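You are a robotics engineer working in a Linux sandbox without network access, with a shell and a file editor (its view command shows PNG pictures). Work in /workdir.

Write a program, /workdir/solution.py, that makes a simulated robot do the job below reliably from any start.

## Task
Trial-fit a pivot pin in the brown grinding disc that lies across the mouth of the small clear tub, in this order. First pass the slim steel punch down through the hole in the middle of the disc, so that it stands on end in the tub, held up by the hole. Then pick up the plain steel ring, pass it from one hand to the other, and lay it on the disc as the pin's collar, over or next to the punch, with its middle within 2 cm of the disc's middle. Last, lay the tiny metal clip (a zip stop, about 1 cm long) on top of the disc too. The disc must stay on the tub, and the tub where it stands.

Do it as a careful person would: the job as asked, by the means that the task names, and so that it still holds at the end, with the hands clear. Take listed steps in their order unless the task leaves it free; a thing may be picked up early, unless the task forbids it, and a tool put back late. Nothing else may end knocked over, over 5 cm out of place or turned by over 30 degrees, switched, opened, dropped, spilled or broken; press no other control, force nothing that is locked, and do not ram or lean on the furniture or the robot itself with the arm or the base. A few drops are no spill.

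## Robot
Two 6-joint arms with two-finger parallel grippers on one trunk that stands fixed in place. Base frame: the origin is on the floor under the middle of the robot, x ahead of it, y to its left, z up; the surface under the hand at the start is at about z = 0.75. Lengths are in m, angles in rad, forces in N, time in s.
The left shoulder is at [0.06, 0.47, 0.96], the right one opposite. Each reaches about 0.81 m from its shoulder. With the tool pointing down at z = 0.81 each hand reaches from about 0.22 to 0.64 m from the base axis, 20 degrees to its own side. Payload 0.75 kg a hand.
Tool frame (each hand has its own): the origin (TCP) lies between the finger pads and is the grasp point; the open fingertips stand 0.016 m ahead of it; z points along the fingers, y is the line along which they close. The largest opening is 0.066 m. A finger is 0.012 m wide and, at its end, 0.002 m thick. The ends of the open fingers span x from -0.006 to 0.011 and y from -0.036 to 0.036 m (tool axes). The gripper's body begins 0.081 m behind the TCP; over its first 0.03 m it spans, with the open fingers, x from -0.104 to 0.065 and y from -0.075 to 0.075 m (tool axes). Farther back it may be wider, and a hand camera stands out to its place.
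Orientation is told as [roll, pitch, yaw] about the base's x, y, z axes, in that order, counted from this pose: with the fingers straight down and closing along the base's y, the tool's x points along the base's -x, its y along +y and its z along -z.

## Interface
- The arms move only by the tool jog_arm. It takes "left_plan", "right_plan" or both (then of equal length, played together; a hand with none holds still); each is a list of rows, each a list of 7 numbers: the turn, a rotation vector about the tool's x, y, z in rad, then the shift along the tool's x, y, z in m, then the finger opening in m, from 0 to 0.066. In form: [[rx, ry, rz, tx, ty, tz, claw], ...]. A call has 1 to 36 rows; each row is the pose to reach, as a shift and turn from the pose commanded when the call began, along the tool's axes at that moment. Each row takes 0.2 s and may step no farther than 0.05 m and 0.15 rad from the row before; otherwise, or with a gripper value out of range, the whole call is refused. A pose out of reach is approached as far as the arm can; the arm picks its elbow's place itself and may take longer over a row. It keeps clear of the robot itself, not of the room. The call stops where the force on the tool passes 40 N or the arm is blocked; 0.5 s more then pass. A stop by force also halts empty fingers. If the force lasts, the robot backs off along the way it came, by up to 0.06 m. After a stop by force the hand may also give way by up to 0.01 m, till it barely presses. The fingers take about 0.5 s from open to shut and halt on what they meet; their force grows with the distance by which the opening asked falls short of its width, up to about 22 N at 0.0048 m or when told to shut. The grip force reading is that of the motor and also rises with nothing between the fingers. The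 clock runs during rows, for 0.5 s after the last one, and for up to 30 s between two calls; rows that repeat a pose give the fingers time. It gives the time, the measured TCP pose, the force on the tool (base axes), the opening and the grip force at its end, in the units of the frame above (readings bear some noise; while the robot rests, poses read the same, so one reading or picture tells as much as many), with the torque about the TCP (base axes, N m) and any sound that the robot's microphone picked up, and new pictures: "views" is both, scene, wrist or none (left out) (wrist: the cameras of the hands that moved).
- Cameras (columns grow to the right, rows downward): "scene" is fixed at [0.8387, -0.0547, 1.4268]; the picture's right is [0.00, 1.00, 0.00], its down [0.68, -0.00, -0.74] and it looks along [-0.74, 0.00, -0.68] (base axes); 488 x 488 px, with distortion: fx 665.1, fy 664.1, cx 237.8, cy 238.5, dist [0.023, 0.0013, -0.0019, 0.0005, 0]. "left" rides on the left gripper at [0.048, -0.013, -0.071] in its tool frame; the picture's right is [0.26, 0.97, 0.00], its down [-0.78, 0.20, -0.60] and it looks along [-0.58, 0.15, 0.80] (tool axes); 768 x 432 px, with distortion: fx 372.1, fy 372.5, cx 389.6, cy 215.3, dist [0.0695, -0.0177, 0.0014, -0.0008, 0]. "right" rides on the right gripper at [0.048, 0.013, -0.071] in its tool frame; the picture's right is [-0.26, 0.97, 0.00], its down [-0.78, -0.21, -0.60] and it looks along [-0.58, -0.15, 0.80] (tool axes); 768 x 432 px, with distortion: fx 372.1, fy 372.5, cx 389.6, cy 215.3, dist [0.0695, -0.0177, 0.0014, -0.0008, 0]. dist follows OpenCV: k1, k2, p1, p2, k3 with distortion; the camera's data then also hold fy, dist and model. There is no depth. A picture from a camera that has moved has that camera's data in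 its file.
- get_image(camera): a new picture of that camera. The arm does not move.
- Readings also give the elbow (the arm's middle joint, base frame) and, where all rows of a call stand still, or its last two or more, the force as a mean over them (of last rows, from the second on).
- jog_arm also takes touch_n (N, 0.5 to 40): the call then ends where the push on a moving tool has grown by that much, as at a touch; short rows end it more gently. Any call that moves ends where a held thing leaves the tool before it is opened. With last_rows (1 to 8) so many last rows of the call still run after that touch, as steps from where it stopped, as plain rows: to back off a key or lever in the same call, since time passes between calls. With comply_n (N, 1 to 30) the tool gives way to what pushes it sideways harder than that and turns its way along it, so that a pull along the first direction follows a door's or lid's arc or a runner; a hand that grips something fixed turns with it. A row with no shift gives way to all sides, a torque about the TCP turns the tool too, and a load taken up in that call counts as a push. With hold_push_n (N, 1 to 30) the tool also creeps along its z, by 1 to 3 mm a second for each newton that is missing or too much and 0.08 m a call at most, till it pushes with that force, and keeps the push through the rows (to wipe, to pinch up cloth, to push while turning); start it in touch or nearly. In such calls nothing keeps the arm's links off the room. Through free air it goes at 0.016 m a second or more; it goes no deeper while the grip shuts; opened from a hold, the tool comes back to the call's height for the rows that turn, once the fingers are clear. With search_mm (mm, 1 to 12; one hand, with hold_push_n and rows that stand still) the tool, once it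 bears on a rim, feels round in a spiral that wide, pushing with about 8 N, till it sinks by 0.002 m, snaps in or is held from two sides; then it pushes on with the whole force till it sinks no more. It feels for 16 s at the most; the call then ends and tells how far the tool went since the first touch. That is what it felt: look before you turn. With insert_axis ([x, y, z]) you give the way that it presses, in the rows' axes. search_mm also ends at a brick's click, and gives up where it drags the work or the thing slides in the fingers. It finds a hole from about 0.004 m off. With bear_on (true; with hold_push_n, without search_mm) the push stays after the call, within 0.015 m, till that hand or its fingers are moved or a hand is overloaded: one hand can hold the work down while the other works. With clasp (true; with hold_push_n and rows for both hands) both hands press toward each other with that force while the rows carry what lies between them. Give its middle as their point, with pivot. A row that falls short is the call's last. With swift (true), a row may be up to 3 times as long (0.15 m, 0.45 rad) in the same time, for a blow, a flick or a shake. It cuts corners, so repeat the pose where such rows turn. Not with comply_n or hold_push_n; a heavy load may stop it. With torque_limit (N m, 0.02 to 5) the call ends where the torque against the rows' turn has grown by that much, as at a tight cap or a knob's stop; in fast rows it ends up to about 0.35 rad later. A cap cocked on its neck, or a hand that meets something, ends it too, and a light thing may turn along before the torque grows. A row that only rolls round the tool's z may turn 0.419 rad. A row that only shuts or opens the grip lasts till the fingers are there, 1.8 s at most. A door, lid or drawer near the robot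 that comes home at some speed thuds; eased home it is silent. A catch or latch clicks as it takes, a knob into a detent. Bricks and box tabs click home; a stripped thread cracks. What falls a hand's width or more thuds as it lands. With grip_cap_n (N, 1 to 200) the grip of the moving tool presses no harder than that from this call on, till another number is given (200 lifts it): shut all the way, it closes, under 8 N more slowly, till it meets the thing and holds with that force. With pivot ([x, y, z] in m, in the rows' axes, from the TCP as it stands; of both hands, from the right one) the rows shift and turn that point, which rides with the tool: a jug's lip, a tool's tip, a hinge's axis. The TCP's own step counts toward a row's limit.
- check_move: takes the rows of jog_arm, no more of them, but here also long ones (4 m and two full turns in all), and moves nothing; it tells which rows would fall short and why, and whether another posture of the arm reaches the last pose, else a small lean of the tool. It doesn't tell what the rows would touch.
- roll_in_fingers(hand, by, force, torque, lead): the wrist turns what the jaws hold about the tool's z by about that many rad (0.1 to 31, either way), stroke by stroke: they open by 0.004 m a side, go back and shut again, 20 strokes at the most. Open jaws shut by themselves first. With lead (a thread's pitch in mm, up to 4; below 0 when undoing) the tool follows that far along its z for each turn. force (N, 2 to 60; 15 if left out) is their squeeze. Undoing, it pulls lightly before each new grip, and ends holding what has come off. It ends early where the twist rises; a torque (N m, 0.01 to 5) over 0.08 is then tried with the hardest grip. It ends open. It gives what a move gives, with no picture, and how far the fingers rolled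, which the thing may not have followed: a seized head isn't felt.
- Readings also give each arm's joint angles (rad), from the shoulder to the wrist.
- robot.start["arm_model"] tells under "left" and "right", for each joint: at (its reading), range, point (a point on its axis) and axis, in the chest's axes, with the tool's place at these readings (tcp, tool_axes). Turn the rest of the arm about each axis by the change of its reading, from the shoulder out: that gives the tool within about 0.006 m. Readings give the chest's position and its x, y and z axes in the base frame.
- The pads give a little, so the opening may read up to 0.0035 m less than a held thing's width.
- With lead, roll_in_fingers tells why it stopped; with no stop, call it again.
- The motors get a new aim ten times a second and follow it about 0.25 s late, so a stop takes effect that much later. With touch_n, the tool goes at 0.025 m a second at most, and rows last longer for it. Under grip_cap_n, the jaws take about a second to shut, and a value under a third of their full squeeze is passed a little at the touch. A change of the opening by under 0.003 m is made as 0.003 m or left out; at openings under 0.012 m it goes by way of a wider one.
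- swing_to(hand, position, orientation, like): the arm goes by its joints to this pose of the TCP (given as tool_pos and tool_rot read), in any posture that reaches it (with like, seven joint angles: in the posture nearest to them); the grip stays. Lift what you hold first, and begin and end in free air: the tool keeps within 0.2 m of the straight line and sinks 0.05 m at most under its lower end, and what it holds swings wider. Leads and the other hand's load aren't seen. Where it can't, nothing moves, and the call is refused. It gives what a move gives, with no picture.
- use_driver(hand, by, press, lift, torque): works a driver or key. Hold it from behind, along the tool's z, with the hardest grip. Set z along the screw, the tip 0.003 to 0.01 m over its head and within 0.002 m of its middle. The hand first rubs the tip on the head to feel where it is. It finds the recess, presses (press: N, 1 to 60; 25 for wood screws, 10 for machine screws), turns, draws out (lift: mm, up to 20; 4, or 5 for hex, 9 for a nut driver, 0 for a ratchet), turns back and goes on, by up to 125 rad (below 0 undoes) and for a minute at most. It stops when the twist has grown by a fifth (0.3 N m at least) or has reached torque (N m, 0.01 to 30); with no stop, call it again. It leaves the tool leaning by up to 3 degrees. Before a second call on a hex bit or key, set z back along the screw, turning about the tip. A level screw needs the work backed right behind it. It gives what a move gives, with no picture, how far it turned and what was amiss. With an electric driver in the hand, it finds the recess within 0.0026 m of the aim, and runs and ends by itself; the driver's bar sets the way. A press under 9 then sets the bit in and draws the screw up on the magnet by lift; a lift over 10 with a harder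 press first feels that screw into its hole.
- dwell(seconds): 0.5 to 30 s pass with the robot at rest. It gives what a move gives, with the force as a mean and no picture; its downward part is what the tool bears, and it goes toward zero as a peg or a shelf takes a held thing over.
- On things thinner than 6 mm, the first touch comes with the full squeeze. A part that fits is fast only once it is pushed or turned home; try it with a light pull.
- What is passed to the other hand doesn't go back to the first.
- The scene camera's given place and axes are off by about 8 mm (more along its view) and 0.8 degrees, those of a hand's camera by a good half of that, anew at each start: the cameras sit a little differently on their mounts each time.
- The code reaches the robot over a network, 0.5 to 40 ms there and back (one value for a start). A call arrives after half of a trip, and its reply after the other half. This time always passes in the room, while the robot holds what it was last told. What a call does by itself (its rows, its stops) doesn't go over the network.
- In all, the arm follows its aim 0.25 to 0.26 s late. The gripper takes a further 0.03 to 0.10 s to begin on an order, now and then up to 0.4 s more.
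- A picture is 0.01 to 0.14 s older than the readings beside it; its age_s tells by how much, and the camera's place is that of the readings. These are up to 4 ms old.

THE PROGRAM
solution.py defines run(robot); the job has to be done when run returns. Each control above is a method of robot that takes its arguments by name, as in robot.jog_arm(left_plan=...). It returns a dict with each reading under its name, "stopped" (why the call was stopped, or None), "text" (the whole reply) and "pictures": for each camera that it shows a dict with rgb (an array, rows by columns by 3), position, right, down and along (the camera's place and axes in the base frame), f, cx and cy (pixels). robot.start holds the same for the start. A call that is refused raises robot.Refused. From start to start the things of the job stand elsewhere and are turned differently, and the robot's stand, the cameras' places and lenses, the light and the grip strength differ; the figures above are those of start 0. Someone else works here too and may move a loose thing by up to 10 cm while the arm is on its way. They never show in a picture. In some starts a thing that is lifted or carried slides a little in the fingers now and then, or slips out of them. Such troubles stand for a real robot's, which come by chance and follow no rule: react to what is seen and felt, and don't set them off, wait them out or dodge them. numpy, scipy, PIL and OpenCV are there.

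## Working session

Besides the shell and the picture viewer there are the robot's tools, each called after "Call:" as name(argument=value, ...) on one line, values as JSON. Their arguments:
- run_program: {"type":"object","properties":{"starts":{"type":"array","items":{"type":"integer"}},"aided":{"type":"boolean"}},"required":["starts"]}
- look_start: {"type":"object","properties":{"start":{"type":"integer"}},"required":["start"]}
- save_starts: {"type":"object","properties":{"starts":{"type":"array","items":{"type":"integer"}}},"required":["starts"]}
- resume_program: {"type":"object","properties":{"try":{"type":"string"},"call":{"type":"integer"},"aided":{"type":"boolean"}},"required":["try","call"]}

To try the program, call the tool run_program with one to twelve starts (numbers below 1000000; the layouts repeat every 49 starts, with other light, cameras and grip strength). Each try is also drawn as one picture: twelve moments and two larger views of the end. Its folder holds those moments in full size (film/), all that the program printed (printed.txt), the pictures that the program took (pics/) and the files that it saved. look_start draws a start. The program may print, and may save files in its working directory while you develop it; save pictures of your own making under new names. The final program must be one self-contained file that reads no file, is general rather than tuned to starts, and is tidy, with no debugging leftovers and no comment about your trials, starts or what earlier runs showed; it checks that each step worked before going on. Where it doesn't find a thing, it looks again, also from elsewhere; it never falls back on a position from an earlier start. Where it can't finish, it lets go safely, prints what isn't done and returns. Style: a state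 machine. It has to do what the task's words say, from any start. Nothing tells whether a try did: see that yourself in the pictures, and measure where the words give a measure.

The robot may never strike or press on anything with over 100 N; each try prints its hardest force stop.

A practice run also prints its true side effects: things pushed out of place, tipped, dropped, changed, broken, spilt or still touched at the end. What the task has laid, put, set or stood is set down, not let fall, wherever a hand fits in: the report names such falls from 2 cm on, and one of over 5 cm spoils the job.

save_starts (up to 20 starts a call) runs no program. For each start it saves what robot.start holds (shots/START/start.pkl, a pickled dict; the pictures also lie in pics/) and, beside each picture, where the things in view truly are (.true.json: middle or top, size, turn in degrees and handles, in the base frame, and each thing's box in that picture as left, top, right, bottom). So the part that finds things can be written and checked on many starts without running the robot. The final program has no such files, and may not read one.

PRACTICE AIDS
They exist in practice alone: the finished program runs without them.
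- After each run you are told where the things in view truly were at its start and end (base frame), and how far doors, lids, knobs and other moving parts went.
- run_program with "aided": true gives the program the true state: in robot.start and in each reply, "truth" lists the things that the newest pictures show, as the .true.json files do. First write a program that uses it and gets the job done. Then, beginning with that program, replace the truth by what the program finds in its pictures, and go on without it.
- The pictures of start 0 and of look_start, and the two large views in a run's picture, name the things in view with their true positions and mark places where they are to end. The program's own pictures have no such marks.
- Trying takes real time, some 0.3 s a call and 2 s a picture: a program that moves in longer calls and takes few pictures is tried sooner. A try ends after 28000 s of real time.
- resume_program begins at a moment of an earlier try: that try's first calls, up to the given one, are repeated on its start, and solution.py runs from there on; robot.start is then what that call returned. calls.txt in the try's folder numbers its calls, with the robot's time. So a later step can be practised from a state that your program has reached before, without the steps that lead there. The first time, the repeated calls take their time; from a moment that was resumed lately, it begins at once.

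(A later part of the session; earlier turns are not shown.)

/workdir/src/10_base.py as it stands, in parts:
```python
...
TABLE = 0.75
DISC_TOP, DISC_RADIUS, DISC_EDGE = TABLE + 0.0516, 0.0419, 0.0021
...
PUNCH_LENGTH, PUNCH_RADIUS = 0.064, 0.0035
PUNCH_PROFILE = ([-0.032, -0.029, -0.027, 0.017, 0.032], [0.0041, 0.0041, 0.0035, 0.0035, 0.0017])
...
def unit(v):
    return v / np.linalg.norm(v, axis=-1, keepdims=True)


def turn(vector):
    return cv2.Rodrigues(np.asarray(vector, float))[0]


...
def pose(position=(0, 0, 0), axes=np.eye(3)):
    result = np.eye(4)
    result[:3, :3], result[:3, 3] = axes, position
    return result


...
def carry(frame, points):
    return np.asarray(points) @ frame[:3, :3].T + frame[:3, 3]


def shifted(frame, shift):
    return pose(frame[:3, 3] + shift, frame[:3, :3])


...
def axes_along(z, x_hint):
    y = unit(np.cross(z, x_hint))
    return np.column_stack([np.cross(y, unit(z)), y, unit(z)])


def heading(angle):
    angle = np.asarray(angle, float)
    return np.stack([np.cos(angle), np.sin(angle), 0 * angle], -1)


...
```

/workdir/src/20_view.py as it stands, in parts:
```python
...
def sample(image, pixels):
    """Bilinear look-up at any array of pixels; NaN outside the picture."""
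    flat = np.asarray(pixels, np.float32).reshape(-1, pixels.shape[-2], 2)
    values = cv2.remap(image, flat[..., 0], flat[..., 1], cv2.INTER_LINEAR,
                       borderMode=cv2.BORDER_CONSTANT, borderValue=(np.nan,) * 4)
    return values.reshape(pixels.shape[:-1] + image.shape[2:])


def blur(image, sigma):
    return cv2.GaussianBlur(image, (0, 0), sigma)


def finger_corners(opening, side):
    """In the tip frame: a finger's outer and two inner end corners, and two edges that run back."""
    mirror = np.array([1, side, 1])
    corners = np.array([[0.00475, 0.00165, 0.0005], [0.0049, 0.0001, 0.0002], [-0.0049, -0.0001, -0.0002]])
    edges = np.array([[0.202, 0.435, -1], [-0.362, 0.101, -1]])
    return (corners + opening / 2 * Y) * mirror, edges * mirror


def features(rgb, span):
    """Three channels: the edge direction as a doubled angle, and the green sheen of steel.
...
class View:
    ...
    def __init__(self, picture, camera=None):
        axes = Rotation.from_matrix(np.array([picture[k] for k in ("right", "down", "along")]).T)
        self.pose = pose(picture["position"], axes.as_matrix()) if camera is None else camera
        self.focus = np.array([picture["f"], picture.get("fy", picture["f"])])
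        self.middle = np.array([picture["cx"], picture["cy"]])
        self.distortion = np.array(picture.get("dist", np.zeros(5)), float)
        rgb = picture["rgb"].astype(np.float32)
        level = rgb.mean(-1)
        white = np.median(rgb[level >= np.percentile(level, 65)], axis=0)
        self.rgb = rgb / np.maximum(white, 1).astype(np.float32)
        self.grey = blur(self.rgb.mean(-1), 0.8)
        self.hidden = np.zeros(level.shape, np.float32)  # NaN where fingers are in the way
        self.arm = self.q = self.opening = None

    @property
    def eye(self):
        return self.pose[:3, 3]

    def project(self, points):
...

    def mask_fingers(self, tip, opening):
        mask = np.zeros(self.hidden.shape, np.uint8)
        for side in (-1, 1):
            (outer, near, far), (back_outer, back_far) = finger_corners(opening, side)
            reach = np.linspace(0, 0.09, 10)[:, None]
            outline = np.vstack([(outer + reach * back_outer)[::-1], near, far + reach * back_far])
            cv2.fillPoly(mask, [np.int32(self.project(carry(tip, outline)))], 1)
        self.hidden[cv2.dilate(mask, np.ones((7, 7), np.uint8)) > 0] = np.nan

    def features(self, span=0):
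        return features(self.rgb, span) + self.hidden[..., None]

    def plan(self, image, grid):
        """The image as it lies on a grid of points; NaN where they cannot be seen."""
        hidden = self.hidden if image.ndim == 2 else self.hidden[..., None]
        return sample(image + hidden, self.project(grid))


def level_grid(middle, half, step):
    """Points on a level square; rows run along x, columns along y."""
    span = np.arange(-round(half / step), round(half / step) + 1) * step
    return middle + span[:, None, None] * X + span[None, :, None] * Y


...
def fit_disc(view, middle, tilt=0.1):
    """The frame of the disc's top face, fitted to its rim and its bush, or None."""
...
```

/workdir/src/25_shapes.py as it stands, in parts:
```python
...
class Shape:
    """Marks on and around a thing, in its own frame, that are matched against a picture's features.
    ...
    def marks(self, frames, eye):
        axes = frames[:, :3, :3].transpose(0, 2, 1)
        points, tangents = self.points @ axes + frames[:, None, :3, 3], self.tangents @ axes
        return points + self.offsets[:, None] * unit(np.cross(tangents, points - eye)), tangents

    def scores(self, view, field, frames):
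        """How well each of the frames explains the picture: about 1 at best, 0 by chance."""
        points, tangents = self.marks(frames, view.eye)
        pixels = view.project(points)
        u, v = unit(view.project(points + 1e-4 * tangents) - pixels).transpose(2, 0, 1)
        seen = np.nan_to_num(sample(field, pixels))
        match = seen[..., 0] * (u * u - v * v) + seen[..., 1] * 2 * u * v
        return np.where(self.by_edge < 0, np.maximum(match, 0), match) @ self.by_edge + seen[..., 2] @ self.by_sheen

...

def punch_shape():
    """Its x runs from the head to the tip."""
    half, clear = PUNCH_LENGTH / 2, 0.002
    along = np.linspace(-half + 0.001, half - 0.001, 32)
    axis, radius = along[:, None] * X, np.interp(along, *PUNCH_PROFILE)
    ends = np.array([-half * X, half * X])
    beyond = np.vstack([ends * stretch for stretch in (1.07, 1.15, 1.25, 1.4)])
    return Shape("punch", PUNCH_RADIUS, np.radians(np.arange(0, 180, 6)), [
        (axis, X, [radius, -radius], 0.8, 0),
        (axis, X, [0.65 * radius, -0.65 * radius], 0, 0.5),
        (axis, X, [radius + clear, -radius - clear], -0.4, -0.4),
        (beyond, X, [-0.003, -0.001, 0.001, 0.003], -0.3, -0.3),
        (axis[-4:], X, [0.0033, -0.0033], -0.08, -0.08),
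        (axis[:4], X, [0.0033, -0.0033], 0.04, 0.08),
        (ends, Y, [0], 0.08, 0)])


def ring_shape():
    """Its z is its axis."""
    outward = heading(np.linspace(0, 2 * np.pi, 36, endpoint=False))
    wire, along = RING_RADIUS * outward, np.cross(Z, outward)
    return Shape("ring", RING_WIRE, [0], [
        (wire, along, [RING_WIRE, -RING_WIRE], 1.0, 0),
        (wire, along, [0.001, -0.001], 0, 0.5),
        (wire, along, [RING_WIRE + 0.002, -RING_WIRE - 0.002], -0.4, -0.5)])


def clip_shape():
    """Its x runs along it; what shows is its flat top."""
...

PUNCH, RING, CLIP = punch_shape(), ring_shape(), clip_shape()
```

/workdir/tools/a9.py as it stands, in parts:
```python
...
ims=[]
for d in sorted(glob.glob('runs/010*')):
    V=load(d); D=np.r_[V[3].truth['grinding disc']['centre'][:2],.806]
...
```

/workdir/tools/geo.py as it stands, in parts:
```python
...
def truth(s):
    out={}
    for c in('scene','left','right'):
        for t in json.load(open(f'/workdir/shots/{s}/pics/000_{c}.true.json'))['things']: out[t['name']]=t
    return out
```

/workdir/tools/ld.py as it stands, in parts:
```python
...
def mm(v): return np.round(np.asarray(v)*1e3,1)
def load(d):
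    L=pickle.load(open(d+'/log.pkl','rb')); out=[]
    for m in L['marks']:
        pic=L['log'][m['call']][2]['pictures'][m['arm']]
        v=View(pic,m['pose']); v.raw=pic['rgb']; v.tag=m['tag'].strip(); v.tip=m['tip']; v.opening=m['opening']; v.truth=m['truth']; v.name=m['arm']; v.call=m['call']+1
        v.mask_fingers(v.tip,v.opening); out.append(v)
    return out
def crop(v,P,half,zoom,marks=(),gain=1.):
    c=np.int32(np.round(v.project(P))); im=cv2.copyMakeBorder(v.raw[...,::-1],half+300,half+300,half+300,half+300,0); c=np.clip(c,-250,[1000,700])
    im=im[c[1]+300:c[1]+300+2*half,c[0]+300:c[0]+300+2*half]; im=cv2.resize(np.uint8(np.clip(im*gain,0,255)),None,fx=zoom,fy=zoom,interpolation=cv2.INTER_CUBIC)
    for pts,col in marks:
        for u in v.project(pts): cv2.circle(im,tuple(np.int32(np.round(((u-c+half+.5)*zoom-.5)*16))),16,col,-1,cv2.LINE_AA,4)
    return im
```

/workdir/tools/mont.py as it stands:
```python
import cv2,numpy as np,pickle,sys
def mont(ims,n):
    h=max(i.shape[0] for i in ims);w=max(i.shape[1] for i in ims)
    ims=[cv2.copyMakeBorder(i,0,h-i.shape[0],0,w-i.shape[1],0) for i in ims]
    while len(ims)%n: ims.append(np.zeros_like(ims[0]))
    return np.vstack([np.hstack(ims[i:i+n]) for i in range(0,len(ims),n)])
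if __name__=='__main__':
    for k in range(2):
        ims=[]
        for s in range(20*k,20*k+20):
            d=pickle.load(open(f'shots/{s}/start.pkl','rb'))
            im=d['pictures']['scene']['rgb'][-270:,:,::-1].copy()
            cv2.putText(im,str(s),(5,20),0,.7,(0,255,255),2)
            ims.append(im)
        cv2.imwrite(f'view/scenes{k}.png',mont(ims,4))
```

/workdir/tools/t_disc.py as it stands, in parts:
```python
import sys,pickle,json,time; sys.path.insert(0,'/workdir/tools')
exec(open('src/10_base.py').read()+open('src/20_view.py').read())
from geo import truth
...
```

```bash
cd /workdir && cat tools/t_det.py tools/t_hand.py tools/pm.py; cat runs/010_start23/printed.txt | cut -c1-220; python3 -c "
import pickle
L=pickle.load(open('runs/010_start23/log.pkl','rb'))
for t in L['start']['truth']: print(t)
print(L['start']['arm_model']['left']['range'])"
```

```text
exec(open('/workdir/tools/ld.py').read())
import glob
NAMES={'steel punch':PUNCH,'steel ring':RING,'zip stop':CLIP}
ims=[]; R={n:[] for n in NAMES}; t0=time.time(); nv=0
for d in sorted(sum([glob.glob(a) for a in sys.argv[1:]],[])):
    V=load(d); T={}
    for v in V:
        for n,t in v.truth.items(): T.setdefault(n,t)
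    for v in V:
        if not(v.tag=='survey' or v.tag.startswith('hover')): continue
        for n,sh in NAMES.items():
            if v.tag.startswith('hover') and v.tag[6:]!=n: continue
            if v.tag=='survey' and (v.name=='right')!=(sh is CLIP): continue
            t=T[n]; P=np.array(t['centre']); ray=v.pose[:3,2]-.15*v.pose[:3,1]; mid=v.eye+ray*(TABLE-v.eye[2])/ray[2]
            if v.tag!='survey': mid=np.r_[P[:2],TABLE]
            F=sh.candidates(v,mid,.17 if v.tag=='survey' else .04); nv+=1
            vis=np.isfinite(v.plan(v.hidden,(P+heading(np.arange(4)*1.57)*(.03 if sh is PUNCH else .012))[None])).all() and np.abs(P-mid)[:2].max()<.17
            tr=[f for f in F if np.linalg.norm(f[0][:2,3]-P[:2])<.008]; fa=[f for f in F if np.linalg.norm(f[0][:2,3]-P[:2])>=(.05 if sh is PUNCH else .012)]
            if vis or tr:
                e=''
                if tr:
                    f=tr[0][0]; a=np.degrees(np.arctan2(f[1,0],f[0,0]))-t['yaw']; a=(a%360-180) if sh is PUNCH else (a+90)%180-90
                    e=f'{tr[0][1]:.2f} {np.linalg.norm(f[:2,3]-P[:2])*1e3:.0f}mm {a if sh is not RING else 0:.0f}'
                R[n].append(f'{d[-2:]}{v.tag[0]}{np.linalg.norm(P-v.eye)*100:.0f}: {e or "MISS"}')
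            if fa and fa[0][1]>.3:
                im=crop(v,fa[0][0][:3,3],40,2); cv2.putText(im,f'{sh.name} {fa[0][1]:.2f}',(2,12),0,.45,(0,0,255),1); ims.append((fa[0][1],im))
for n in R: print(n,' | '.join(R[n]))
print('time/view',(time.time()-t0)/nv)
ims=[i for s,i in sorted(ims,key=lambda a:-a[0])][:24]
if ims: cv2.imwrite('view/m.png',mont(ims,8))
exec(open('/workdir/tools/ld.py').read())
import glob
ims=[]
def show(v,sh,f,s,half):
    (P,),_=sh.marks(f[None],v.eye); im=crop(v,f[:3,3],half,192//half//2*1 if half<96 else 1,[(P[sh.by_edge>0][::2],(0,0,255))],1.2); im=cv2.resize(im,(256,256)); cv2.putText(im,f'{v.tag} {s:.2f}',(2,12),0,.45,(0,255,255),1); ims.append(im)
for d in sorted(sum([glob.glob(a) for a in sys.argv[1:]],[])):
    V=load(d); o=d[-2:]+' '
    for v in V:
        if v.tag=='observe':
            P=np.array(v.truth['steel punch']['centre']); f0=pose(P+[.002,-.002,.003],axes_along(np.cross(unit(P-v.eye),Z),-Z)) 
            f,s=PUNCH.refine(v,v.features(),f0,[.012,0,.012,0,.3,0],3000); show(v,PUNCH,f,s,96); o+=f'obs {s:.2f} {mm(f[:3,3]-P)} '
        if v.tag in('facing','giver','taken','above','around') and 'steel ring' in v.truth and v.truth['steel ring']['centre'][2]>.81 and v.opening>.015:
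            P=np.array(v.truth['steel ring']['centre']); f0=pose(P+[.002,-.002,.003],v.tip[:3,:3])
            own=v.tag in('giver','taken','above')
            if own: f0=v.tip@pose([0,0,-.003])
            f,s=RING.refine(v,v.features(),f0,[.008,.0005 if own else .008,.008,0 if own else .35,.6,0],4000); show(v,RING,f,s,48)
            h=inverse(v.tip)@f; o+=f'| {v.tag} {s:.2f} {mm(carry(inverse(v.tip),f[:3,3])-carry(inverse(v.tip),P))} {np.degrees(np.arctan2(h[0,2],h[2,2])):.0f} '
    print(o)
cv2.imwrite('view/m.png',mont(ims,6))
import sys,cv2,glob,numpy as np
sys.path.insert(0,'/workdir/tools')
from mont import mont
d=sys.argv[1]; n=int(sys.argv[2]); sc=float(sys.argv[3]); ims=[]
for a in sys.argv[4:]:
    for f in sorted(glob.glob(f'{d}/pics/{a}*.png')):
        im=cv2.imread(f); im=cv2.resize(im,None,fx=sc,fy=sc,interpolation=cv2.INTER_AREA); cv2.putText(im,f.split('/')[-1][:-4],(5,16),0,.5,(0,0,255),1); ims.append(im)
cv2.imwrite('/workdir/view/m.png',mont(ims,n))
cal 12 rms [0.1  0.13 0.2  0.1  0.1 ] disc [506.9 -60.  801.6] true [0.507, -0.06, 0.8] t 113.5
survey left 5 left over 0.03
survey right 7 left over 0.07
punch grasp [20.  0.]
hover steel punch open 66.1 F 0.0 tip [453.3  76.2 803.5] ('in tip', array([ 5.7, -1.3, 54.8]), 'at', [0.475, 0.087, 0.754], 'yaw', -156.0, 'tilt', 0)
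  low miss [-0.5 -0.2 -0.8] [0.1 0.  0. ] q [ 0.94  0.87  1.22 -0.42  0.96 -1.58]
  touch miss [-0.1  0.8 -0.2] [ 0.4 -0.1 -0.1] [-0.7, -0.1, 8.4]
  relaxed miss [-0.   0.9  0.1] [ 0.5 -0.2 -0.2] [0.2, -0.4, -1.8]
  shut miss [0.6 0.7 0.2] [ 0.3 -0.1 -0.3]
  shut open 6.7 F 22.4 tip [453.4  77.8 753.2] ('in tip', array([22.8,  1.6,  7.5]), 'at', [0.476, 0.086, 0.754], 'yaw', -157.0, 'tilt', 2)
  lifted open 6.7 F 22.2 tip [452.5  77.6 803. ] ('in tip', array([22.5,  1.5,  8.2]), 'at', [0.475, 0.086, 0.803], 'yaw', -157.0, 'tilt', 2)
insert heading -82.6585741408731 q [ 0.68  1.02  1.18  1.73  0.68 -2.13] gaps [ 6.6 28.8]
  miss [-1.   0.6 -1.8] [0.2 0.3 0.1]
observer 0.5432931652342758 [ 1.07  0.58  1.76 -1.47  0.73  1.79]
observe open 66.1 F 0.1 tip [442.  -65.8 850.1] ('in tip', array([-34.3, -12.9,  55.3]), 'at', [0.508, -0.059, 0.85], 'yaw', -152.0, 'tilt', 90)
  expected [505.8 -59.3 845.2]
entered open 66.1 F 0.0 tip [442.3 -64.5 850.2] ('in tip', array([-14.6,  -8.5,  66.9]), 'at', [0.507, -0.059, 0.827], 'yaw', -147.0, 'tilt', 90)
  expected [506.9 -60.4 826.7]
  miss [-0.4 -0.8  0. ] [-0.1 -0.1  0. ]
down open 66.1 F 0.0 tip [442.1 -64.1 850.2] ('in tip', array([15.2, -1.3, 85.9]), 'at', [0.506, -0.06, 0.791], 'yaw', -143.0, 'tilt', 90)
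  expected [506.5 -60.8 791. ]
released open 66.1 F 0.1 tip [442.  -63.9 850.1] ('in tip', array([20.5, -0.8, 86.9]), 'at', [0.504, -0.061, 0.786], 'yaw', -149.0, 'tilt', 88)
standing open 66.1 F 0.0 tip [441.9 -63.4 848.8] ('in tip', array([19.4, -1.6, 86.2]), 'at', [0.504, -0.061, 0.786], 'yaw', -149.0, 'tilt', 88)
ring grasp [8. 0.]
hover steel ring open 66.1 F 0.1 tip [567.7 212.1 803. ] ('in tip', array([ 6.3, -1. , 50.6]), 'at', [0.568, 0.211, 0.752], 'yaw', 2.0, 'tilt', 0)
  low miss [ 0.8 -0.  -0.5] [ 0.1 -0.2 -0.2] q [ 0.49  0.88  1.15 -0.02  0.92  0.  ]
  touch miss [-0.9  0.3  0.1] [ 0.1  0.3 -0. ] [-4.8, 1.2, 8.4]
  relaxed miss [-0.9  0.5  0.5] [0.2 0.3 0.1] [1.4, -0.4, -2.2]
  shut miss [-0.9  0.   0.9] [0.1 0.3 0.1]
  shut open 21.0 F 32.4 tip [567.  211.1 752.9] ('in tip', array([-1.2, -0.5,  1.1]), 'at', [0.568, 0.21, 0.752], 'yaw', 2.0, 'tilt', 0)
  lifted open 21.0 F 32.8 tip [567.7 211.7 800.7] ('in tip', array([-1.3, -0. ,  0.8]), 'at', [0.569, 0.211, 0.8], 'yaw', 2.0, 'tilt', 0)
lay lean 16.0
hand-over at [502.3 -20.1 886.1] [ 0.05 -0.99  0.09] q [0.56 1.03 1.2  1.88 1.17 1.86] [0.53 0.78 1.44 1.71 0.87 0.36]
facing open 66.1 F 0.1 tip [505.9 -62.9 888.6] ('in tip', array([13. ,  2.1, 44.1]), 'at', [0.505, -0.017, 0.886], 'yaw', -178.0, 'tilt', 95)
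  expected [502.9 -20.1 885.6]
giver open 21.0 F 32.4 tip [503.2 -18.7 886.9] ('in tip', array([ 1. , -1.7, -1.8]), 'at', [0.505, -0.017, 0.886], 'yaw', -178.0, 'tilt', 95)
  miss [ 0.4  0.8 -0.1] [ 0.   0.2 -0.2]
around open 40.0 F 0.1 tip [503.9 -12.7 883.3] ('in tip', array([ 2.6,  3.5, -5.8]), 'at', [0.505, -0.017, 0.889], 'yaw', -178.0, 'tilt', 95)
both open 21.3 F 32.5 tip [505.8 -13.4 885.1] ('in tip', array([ 3.1, -0.8, -5.9]), 'at', [0.503, -0.018, 0.889], 'yaw', -178.0, 'tilt', 95)
taken open 21.3 F 32.7 tip [505.6 -13.  885.1] ('in tip', array([ 2.9, -0.5, -6.2]), 'at', [0.503, -0.018, 0.889], 'yaw', -178.0, 'tilt', 95)
  hold2 [-0. -0. -7.]
above open 21.3 F 32.2 tip [503.9 -61.7 851.8] ('in tip', array([ 3.1, -0.5, -5.3]), 'at', [0.501, -0.065, 0.856], 'yaw', -77.0, 'tilt', 179)
just above open 21.3 F 32.5 tip [504.4 -59.8 826.1] ('in tip', array([ 4. , -0.8, -5.3]), 'at', [0.501, -0.064, 0.83], 'yaw', -77.0, 'tilt', 179)
  miss [-1.6 -2.4 -1.7] [-0.2  0.2  0. ]
laid open 66.1 F 0.2 tip [504.3 -59.9 866.5] ('in tip', array([24.7, -0.6, 58. ]), 'at', [0.499, -0.066, 0.804], 'yaw', -77.0, 'tilt', 180)
clip grasp 36.0 3
hover zip stop open 66.1 F 0.0 tip [ 672.6 -195.5  800.3] ('in tip', array([28.4,  1. , 40.3]), 'at', [0.673, -0.195, 0.751], 'yaw', 86.0, 'tilt', 0)
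  low miss [-0.3  0.  -1.8] [ 0.3 -0.1  0.3] q [ 0.51  1.06  0.93 -0.51  0.68  0.88]
  touch miss [1.2 0.6 1.4] [ 0.4 -0.6 -0.2] [-9.6, -6.1, 5.6]
  relaxed miss [1.8 1.  2.2] [ 0.5 -0.7 -0.2] [-8.8, -4.6, 0.3]
  shut miss [2.8 1.8 2.8] [ 0.7 -1.  -0.2]
  shut open 10.9 F 21.6 tip [ 678.6 -193.4  756.8] ('in tip', array([6.6, 0. , 1. ]), 'at', [0.674, -0.193, 0.752], 'yaw', 86.0, 'tilt', 0)
  lifted open 10.9 F 21.2 tip [ 677.  -193.2  803.9] ('in tip', array([ 6.9, -0.2,  1. ]), 'at', [0.672, -0.193, 0.799], 'yaw', 87.0, 'tilt', 1)
above open 10.9 F 21.7 tip [486.4 -52.3 859.3] ('in tip', array([ 6.6, -1.2,  1.6]), 'at', [0.482, -0.053, 0.854], 'yaw', 87.0, 'tilt', 1)
  miss [-0.5  0.3  2.7] [ 0.2 -0.4  0. ]
laid open 66.1 F 0.0 tip [485.  -54.4 873.7] ('in tip', array([47.1, -3.5, 52.9]), 'at', [0.479, -0.056, 0.803], 'yaw', 86.0, 'tilt', 0)
time 394.0
{'name': 'steel punch', 'centre': [0.475, 0.087, 0.754], 'size': [0.064, 0.008, 0.008], 'yaw': -156.0, 'tilt': 0, 'foot_top_z': [0.75, 0.758]}
{'name': 'small lidded tub', 'centre': [0.507, -0.06, 0.774], 'size': [0.092, 0.092, 0.048], 'yaw': -90.0, 'tilt': 0, 'foot_top_z': [0.75, 0.798]}
{'name': 'steel ring', 'centre': [0.568, 0.211, 0.752], 'size': [0.025, 0.025, 0.006], 'yaw': 2.0, 'tilt': 0, 'foot_top_z': [0.749, 0.755]}
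{'name': 'grinding disc', 'centre': [0.507, -0.06, 0.8], 'size': [0.084, 0.084, 0.004], 'yaw': -90.0, 'tilt': 0, 'foot_top_z': [0.798, 0.802]}
{'name': 'zip stop', 'centre': [0.673, -0.195, 0.751], 'size': [0.012, 0.005, 0.003], 'yaw': 86.0, 'tilt': 0, 'foot_top_z': [0.75, 0.753]}
{'name': 'lid', 'centre': [0.427, -0.47, 0.758], 'size': [0.1, 0.1, 0.017], 'yaw': -90.0, 'tilt': 0, 'foot_top_z': [0.75, 0.767]}
{'name': 'lid', 'centre': [0.577, -0.48, 0.847], 'size': [0.085, 0.085, 0.025], 'yaw': -90.0, 'tilt': 0, 'foot_top_z': [0.834, 0.86]}
{'name': 'left lid clip', 'centre': [0.737, -0.338, 0.798], 'moves': 'turns', 'axis': [1.0, 0.0, 0.0], 'pivot': [0.737, -0.341, 0.812], 'now': -0.0, 'shut_open': [0.0, 100.0]}
[[-3.05433, 3.05433], [-1.81514, 1.22173], [0.0, 0.0], [0.03491, 3.10669], [-3.05433, 3.05433], [-1.8326, 2.19911], [-3.05433, 3.05433]]
```

```bash
cd /workdir && cat > tools/t_obs.py <<'E'
exec(open('/workdir/tools/ld.py').read())
import glob
ims=[]
for d in sorted(glob.glob('runs/010*')):
    V=load(d)
    for v in V:
        if v.tag in ('observe','down','standing'):
            P=np.array(v.truth['grinding disc']['centre'])+[0,0,.03]
            im=crop(v,P,140,1,gain=1.1); cv2.putText(im,v.tag,(2,12),0,.45,(0,0,255),1); ims.append(im)
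cv2.imwrite('view/m.png',mont(ims,6))
E
python3 tools/t_obs.py; python3 tools/t_det.py 'runs/010*' 'runs/009*' | cut -c1-1500; python3 tools/t_obs.py
```

```text
steel punch t0h15: 0.84 1mm 1 | t2s29: 0.76 1mm 0 | t2s36: MISS | t2s27: 1.06 2mm 0 | t2h14: 1.01 3mm 0 | 23s33: 0.95 0mm 1 | 23s30: 0.78 1mm -177 | 23s43: 0.85 2mm 1 | 23s29: 1.03 1mm 1 | 23s35: 0.83 3mm 1 | 23h14: 1.10 3mm 1 | 30s37: 0.93 3mm -1 | 30s30: 0.43 1mm -0 | 30s46: 0.88 4mm -1 | 30s33: 0.95 3mm -1 | 30h16: 1.19 2mm -1 | t5s29: 1.02 2mm -0 | t5s37: 0.91 3mm -0 | t5h16: 0.98 0mm -0
steel ring t0h14: 0.72 1mm 0 | t2s31: 0.60 2mm 0 | t2h14: 0.87 2mm 0 | 23s29: 0.97 3mm 0 | 23s35: 0.98 4mm 0 | 23s32: 0.95 2mm 0 | 23h14: 0.78 3mm 0 | 30s40: 0.75 2mm 0 | 30s31: 0.87 2mm 0 | 30s36: 0.82 2mm 0 | 30h14: 0.97 2mm 0 | t5s29: 0.95 1mm 0 | t5s41: 0.82 3mm 0 | t5s32: 1.00 2mm 0 | t5s35: 0.85 2mm 0 | t5s46: 0.71 2mm 0 | t5h15: 0.72 1mm 0
zip stop t0h16: 0.56 3mm 0 | t2s32: 0.89 1mm -2 | t2s23: 1.07 1mm 1 | t2s26: 1.04 1mm -0 | t2s23: 0.64 1mm -3 | t2h15: 0.41 0mm -3 | 23s36: 0.59 1mm -11 | 23s30: 0.89 0mm -1 | 23s30: 0.87 1mm 1 | 23h13: 0.97 0mm -2 | 30s33: 0.85 1mm -2 | 30s23: 0.79 0mm 0 | 30s27: 1.02 2mm 0 | 30s38: 0.74 1mm -1 | 30s23: 0.46 0mm 0 | 30h15: MISS | t5s34: 0.92 2mm 4 | t5s38: 0.84 1mm -3 | t5s25: 0.97 1mm 6 | t5h14: 1.11 0mm 2
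time/view 0.42704917122335995
```

View /workdir/view/m.png

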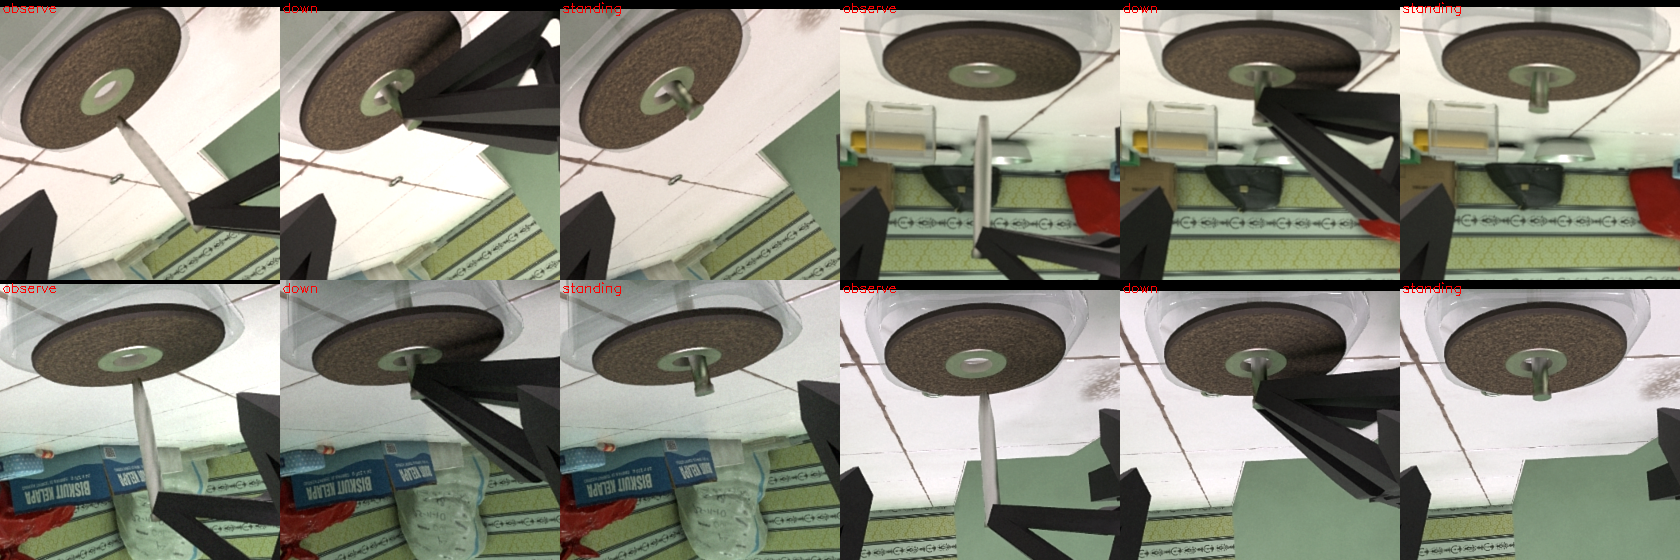

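```bash
cd /workdir && python3 - <<'E'
import re
s=open('src/20_view.py').read()
s=s.replace('''        self.hidden = np.zeros(level.shape, np.float32)  # NaN where fingers are in the way
        self.arm = self.q = self.opening = None
''','''        self.hidden = np.zeros(level.shape, np.float32)  # NaN where something is in the way
        self.arm = self.q = self.opening = self.field = None
''')
old=s[s.index('    def mask_fingers'):s.index('    def plan(')]
new='''    def mask(self, points):
        """Hides the convex body that the points span."""
        points = points[(points - self.eye) @ self.pose[:3, 2] > 0.005]
        if len(points):
            mask = np.zeros(self.hidden.shape, np.uint8)
            cv2.fillConvexPoly(mask, cv2.convexHull(np.int32(np.clip(self.project(points), -9999, 9999))), 1)
            self.hidden[cv2.dilate(mask, np.ones((7, 7), np.uint8)) > 0] = np.nan

    def mask_fingers(self, tip, opening):
        reach = np.linspace(0, 0.075, 10)[:, None]
        for side in (-1, 1):
            (outer, near, far), (back_outer, back_far) = finger_corners(opening, side)
            self.mask(carry(tip, np.vstack([outer + reach * back_outer, near, far + reach * back_far])))

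    def read(self, place=None):
        """Works out the features, as of a surface if a place on it is given."""
        span = 0 if place is None else round(0.03 * self.focus[0] / np.linalg.norm(place - self.eye))
        self.field = features(self.rgb, span) + self.hidden[..., None]
        return self

    def sees(self, points):
        """The share of the points that show in the picture."""
        return np.isfinite(self.plan(self.hidden, np.atleast_2d(points))).mean(-1)

'''
s=s.replace(old,new)
open('src/20_view.py','w').write(s)

s=open('src/25_shapes.py').read()
old=s[s.index('    def scores('):s.index('def punch_shape')]
new='''    def scores(self, view, frames):
        """How well each of the frames explains the picture: about 1 at best, 0 by chance."""
        points, tangents = self.marks(frames, view.eye)
        pixels = view.project(points)
        u, v = unit(view.project(points + 1e-4 * tangents) - pixels).transpose(2, 0, 1)
        seen = np.nan_to_num(sample(view.field, pixels))
        match = seen[..., 0] * (u * u - v * v) + seen[..., 1] * 2 * u * v
        match = np.where(self.by_edge < 0, np.maximum(match, 0), match)
        return match @ self.by_edge + seen[..., 2] @ self.by_sheen

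    def refine(self, views, frame, spread, count, trust=0.0):
        """The best frame within `spread` (shifts and turns in its own axes) and its score.

        `trust` is the score that it costs to go to the end of the spread.
        """
        chance, best = np.random.default_rng(0), np.zeros((1, 6))
        for shrink, keep in ((1, 24), (0.4, 12), (0.2, 6), (0.1, 3), (0.04, 1)):
            parts = best[np.arange(count) % len(best)] + chance.uniform(-shrink, shrink, (count, 6))
            parts[:len(best)] = best
            parts = np.clip(parts, -1.2, 1.2) * (np.array(spread) > 0)
            twists, moves = parts * spread, np.tile(np.eye(4), (count, 1, 1))
            moves[:, :3, 3], moves[:, :3, :3] = twists[:, :3], Rotation.from_rotvec(twists[:, 3:]).as_matrix()
            scores = np.mean([self.scores(view, frame @ moves) for view in views], axis=0)
            order = np.argsort(trust * (parts ** 2).sum(1) - scores)
            best, count = parts[order[:keep]], max(count // 2, 100)
        return frame @ moves[order[0]], scores[order[0]]

    def candidates(self, view, middle, half, count):
        """The likeliest frames of the thing lying level near a point, best first, with scores."""
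        step = 0.0008
        grid = level_grid(middle + self.height * Z, half + 0.04, step)
        rgb = view.plan(view.rgb, grid)
        unseen = np.isnan(rgb[..., :1])
        plan = blur(features(np.where(unseen, np.float32(1), rgb), 40), 0.7)
        plan *= 1 - cv2.dilate(np.uint8(unseen), np.ones((5, 5), np.uint8))[..., None]
        size = (fft.next_fast_len(len(plan)),) * 2
        spectrum, best, turns = fft.rfft2(plan.transpose(2, 0, 1), size), -np.ones(plan.shape[:2]), 0
        for yaw in self.yaws:
            (points,), (tangents,) = self.marks(pose(axes=turn(yaw * Z))[None], Z)
            v, u, _ = tangents.T
            kernel = np.zeros(size + (3,), np.float32)
            np.add.at(kernel, tuple(np.round(points[:, :2] / step).astype(int).T),
                      np.c_[self.by_edge * (u * u - v * v), self.by_edge * 2 * u * v, self.by_sheen])
            score = fft.irfft2((spectrum * fft.rfft2(kernel.transpose(2, 0, 1)).conj()).sum(0), size)
            score = score[:len(plan), :len(plan)]
            turns, best = np.where(score > best, yaw, turns), np.maximum(score, best)
        found = []
        view.read(middle)
        for _ in range(count):
            peak = np.unravel_index(best.argmax(), best.shape)
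            best[np.linalg.norm(grid - grid[peak], axis=-1) < 0.012] = -1
            found.append(max((self.refine([view], pose(grid[peak], turn((turns[peak] + flip) * Z)),
                                          [0.004, 0.002, 0, 0, 0, 0.12], 300)
                              for flip in (0, np.pi)), key=lambda fit: fit[1]))
        return sorted(found, key=lambda fit: -fit[1])


'''
s=s.replace(old,new)
s=s.replace('''def ring_shape():''','''def head_shape():
    """What shows of the punch above the disc. Its x runs down from the flat top."""
    along = np.linspace(0.001, 0.012, 12)
    axis, radius = along[:, None] * X, np.interp(along - PUNCH_LENGTH / 2, *PUNCH_PROFILE)
    outward = heading(np.linspace(0, 2 * np.pi, 20, endpoint=False))[:, ::-1]
    return Shape("punch", 0, [0], [
        (axis, X, [radius, -radius], 0.6, 0),
        (radius[0] * outward, np.cross(X, outward), [0], 0.4, 0),
        (axis, X, [radius + 0.002, -radius - 0.002], -0.3, 0)])


def ring_shape():''').replace('PUNCH, RING, CLIP = punch_shape(), ring_shape(), clip_shape()','PUNCH, HEAD, RING, CLIP = punch_shape(), head_shape(), ring_shape(), clip_shape()')
open('src/25_shapes.py','w').write(s)
E
cat > tools/t_top.py <<'E'
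exec(open('/workdir/tools/ld.py').read())
import glob
ims=[]
def show(v,sh,f,s,half):
    (P,),_=sh.marks(f[None],v.eye); im=crop(v,f[:3,3],half,2,[(P[sh.by_edge>0][::2],(0,0,255))],1.2); im=cv2.resize(im,(200,200)); cv2.putText(im,f'{v.tag} {s:.2f}',(2,12),0,.45,(0,255,255),1); ims.append(im)
for d in sorted(sum([glob.glob(a) for a in sys.argv[1:]],[])):
    V=load(d); o=d[-2:]+' '
    for v in V:
        if v.tag not in('observe','standing','laid','above') or 'grinding disc' not in v.truth: continue
        D=np.r_[v.truth['grinding disc']['centre'][:2],DISC_TOP]
        fr,sh=fit_disc(v,D,.02)
        if fr is None: o+=f'\n {v.tag} nodisc {sh:.2f}'; continue
        v.pose=shifted(v.pose,D-fr[:3,3]); v.read()
        o+=f'\n {v.tag} {sh:.2f} {mm(fr[:3,3]-D)}'
        f,s=HEAD.refine([v],pose(np.r_[D[:2],TABLE+.068],axes_along(X,-Z)),[.001,.008,.008,0,.2,.2],2000,.03)
        P=np.array(v.truth['steel punch']['centre']); o+=f' head {s:.2f} {mm(f[:3,3]-D)} lean {mm(f[:2,0])} true mid {mm(P-D)}'
        if v.tag in('observe','standing'): show(v,HEAD,f,s,50)
        f,s=RING.refine([v],pose(D+.003*Z),[.016,.016,.001,.1,.1,0],3000,.02)
        P=np.array(v.truth.get('steel ring',dict(centre=[0,0,0]))['centre']); o+=f' ring {s:.2f} {mm(f[:3,3]-P) if abs(P[2]-.804)<.005 else "-"}'
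        if v.tag in('laid','standing'): show(v,RING,f,s,50)
        f,s=CLIP.candidates(v,D,.005,3)[0]
        P=np.array(v.truth.get('zip stop',dict(centre=[0,0,0]))['centre']); o+=f' clip {s:.2f} {mm(f[:3,3]-P) if abs(P[2]-.804)<.005 else "-"}'
    print(o)
cv2.imwrite('view/m.png',mont(ims,10))
E
python3 tools/t_top.py 'runs/010*'
```

```text
t2 
 observe 0.89 [-0.1  0.4 -0.1] head 0.12 [-3.6  1.  16.3] lean [ -17.8 -237.7] true mid [ 1.   0.  44.4] ring 0.47 - clip 0.24 -
 standing 0.78 [-0.2  0.3 -0.1] head 0.43 [-4.9  1.2 16.8] lean [105.2  39.2] true mid [ -2.    0.  -15.6] ring 0.33 - clip 0.54 -
 above 0.72 [-0.3  0.3 -0. ] head 0.42 [-5.5  1.7 16.8] lean [-26.2 -95.6] true mid [ -2.    0.  -15.6] ring 0.19 - clip 0.51 -
 laid 0.68 [-0.5  0.1 -0.1] head 0.39 [-5.1 -0.3 16.8] lean [76.8  8.6] true mid [ -2.   -1.  -15.6] ring 0.43 [-0.3  0.5  0.4] clip 0.44 -
 above 0.64 [ 0.3 -0.1  0.2] head 0.38 [ 3.2 -2.1 16.5] lean [ 87.9 109.4] true mid [ -2.   -1.  -15.6] ring 0.55 [0.7 0.4 0.5] clip 0.54 -
 laid 0.72 [ 0.1 -0.1 -0. ] head 0.38 [-1.6 -5.4 16.8] lean [67.7 40.5] true mid [ -2.   -1.  -15.6] ring 0.56 [0.7 0.3 0.7] clip 1.16 [-0.4 -0.3  0.1]
23 
 observe 0.90 [-0.1  0.1 -0.4] head -0.03 [ 5.9 -1.  16.5] lean [-161.2 -125.2] true mid [ 1.   1.  48.4] ring 0.40 - clip 0.24 -
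 standing 0.83 [ 0.1  0.  -0.2] head 0.57 [-1.6 -1.5 16. ] lean [95.5 38.6] true mid [ -3.   -1.  -15.6] ring 0.22 - clip 0.26 -
 above 0.72 [-0.6 -0.1  0. ] head 0.35 [-5.1 -2.2 16.4] lean [-88.1 -56. ] true mid [ -3.   -1.  -15.6] ring 0.21 - clip 0.53 -
 laid 0.66 [-0.5  0.3  0. ] head 0.47 [ 1.9 -8.6 16.4] lean [ 183.  -145.9] true mid [  0.    1.  -16.6] ring 0.46 [1.  0.8 0.2] clip 0.36 -
 above 0.58 [-0.4  0.8 -0.1] head 0.40 [-5.7 -4.1 16.1] lean [166.5  14. ] true mid [  0.    1.  -16.6] ring 0.43 [ 0.6 -0.3  0.2] clip 0.52 -
 laid 0.49 [-0.4  0.6 -0.2] head 0.37 [-6.1 -3.8 16.3] lean [165.  124.5] true mid [  0.    1.  -16.6] ring 0.35 [0.9 0.1 1. ] clip 0.50 [ 17.  -18.1   0.1]
30 
 observe 0.93 [0.4 0.3 0.1] head 0.06 [ 3.   6.1 16.8] lean [55.6 87.3] true mid [-2.   0.  41.4] ring 0.40 - clip 0.42 -
 standing 0.88 [ 0.4  0.4 -0.3] head 0.55 [-1.9  6.5 16.7] lean [  38.5 -150.7] true mid [ -2.    1.  -15.6] ring 0.28 - clip 0.43 -
 above 0.62 [-0.1 -0.   0. ] head 0.41 [ 2.  -6.8 16.2] lean [ 222.6 -177.7] true mid [ -2.    1.  -15.6] ring 0.16 - clip 0.55 -
 laid 0.74 [-0.1  0.1 -0. ] head 0.47 [-0.7 -9.6 16.3] lean [177.6 -85.8] true mid [ -2.    1.  -15.6] ring 0.47 [-0.5 -0.4  0.6] clip 0.46 -
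 above 0.53 [-0.1  0.   0. ] head 0.51 [-2.3 -5.6 15.9] lean [182.2 175.9] true mid [ -2.    1.  -15.6] ring 0.57 [ 0.5 -0.1  0.9] clip 0.50 -
 laid 0.66 [ 0.2  0.1 -0. ] head 0.50 [-1.9  0.6 16.5] lean [101.6 135.8] true mid [ -2.    1.  -15.6] ring 0.59 [0.6 0.1 0.2] clip 1.00 [-0.2  0.   0.1]
t5 
 observe 0.92 [-0.2  0.5  0.1] head 0.18 [ 9.4 -1.2 16.1] lean [  81.2 -237.4] true mid [-3.   0.  46.4] ring 0.50 - clip 0.48 -
 standing 0.88 [-0.2  0.4 -0.1] head 0.54 [-1.8  2.7 16.6] lean [23.3 68.7] true mid [ -2.    1.  -15.6] ring 0.33 - clip 0.59 -
 above 0.67 [-0.1  0.1 -0. ] head 0.40 [-8.3 -2.4 15.8] lean [ 62.8 -73.1] true mid [ -2.    1.  -15.6] ring 0.19 - clip 0.44 -
 laid 0.70 [-0.2 -0.1  0. ] head 0.47 [-4.9 -9.2 16.2] lean [122.5 121.7] true mid [ -3.    1.  -15.6] ring 0.43 [ 0.4 -0.1  0.7] clip 0.46 -
 above 0.72 [-0.2 -0.2 -0.1] head 0.38 [-4.6 -8.5 15.8] lean [135.2 103.9] true mid [ -3.    1.  -15.6] ring 0.47 [0.2 0.3 0.3] clip 0.43 -
 laid 0.82 [-0.  -0.1 -0.1] head 0.45 [-4.1 -8.8 16.5] lean [53.8 79.9] true mid [ -3.    1.  -15.6] ring 0.41 [0.5 0.4 0.9] clip 1.16 [0.3 0.1 0.1]
```

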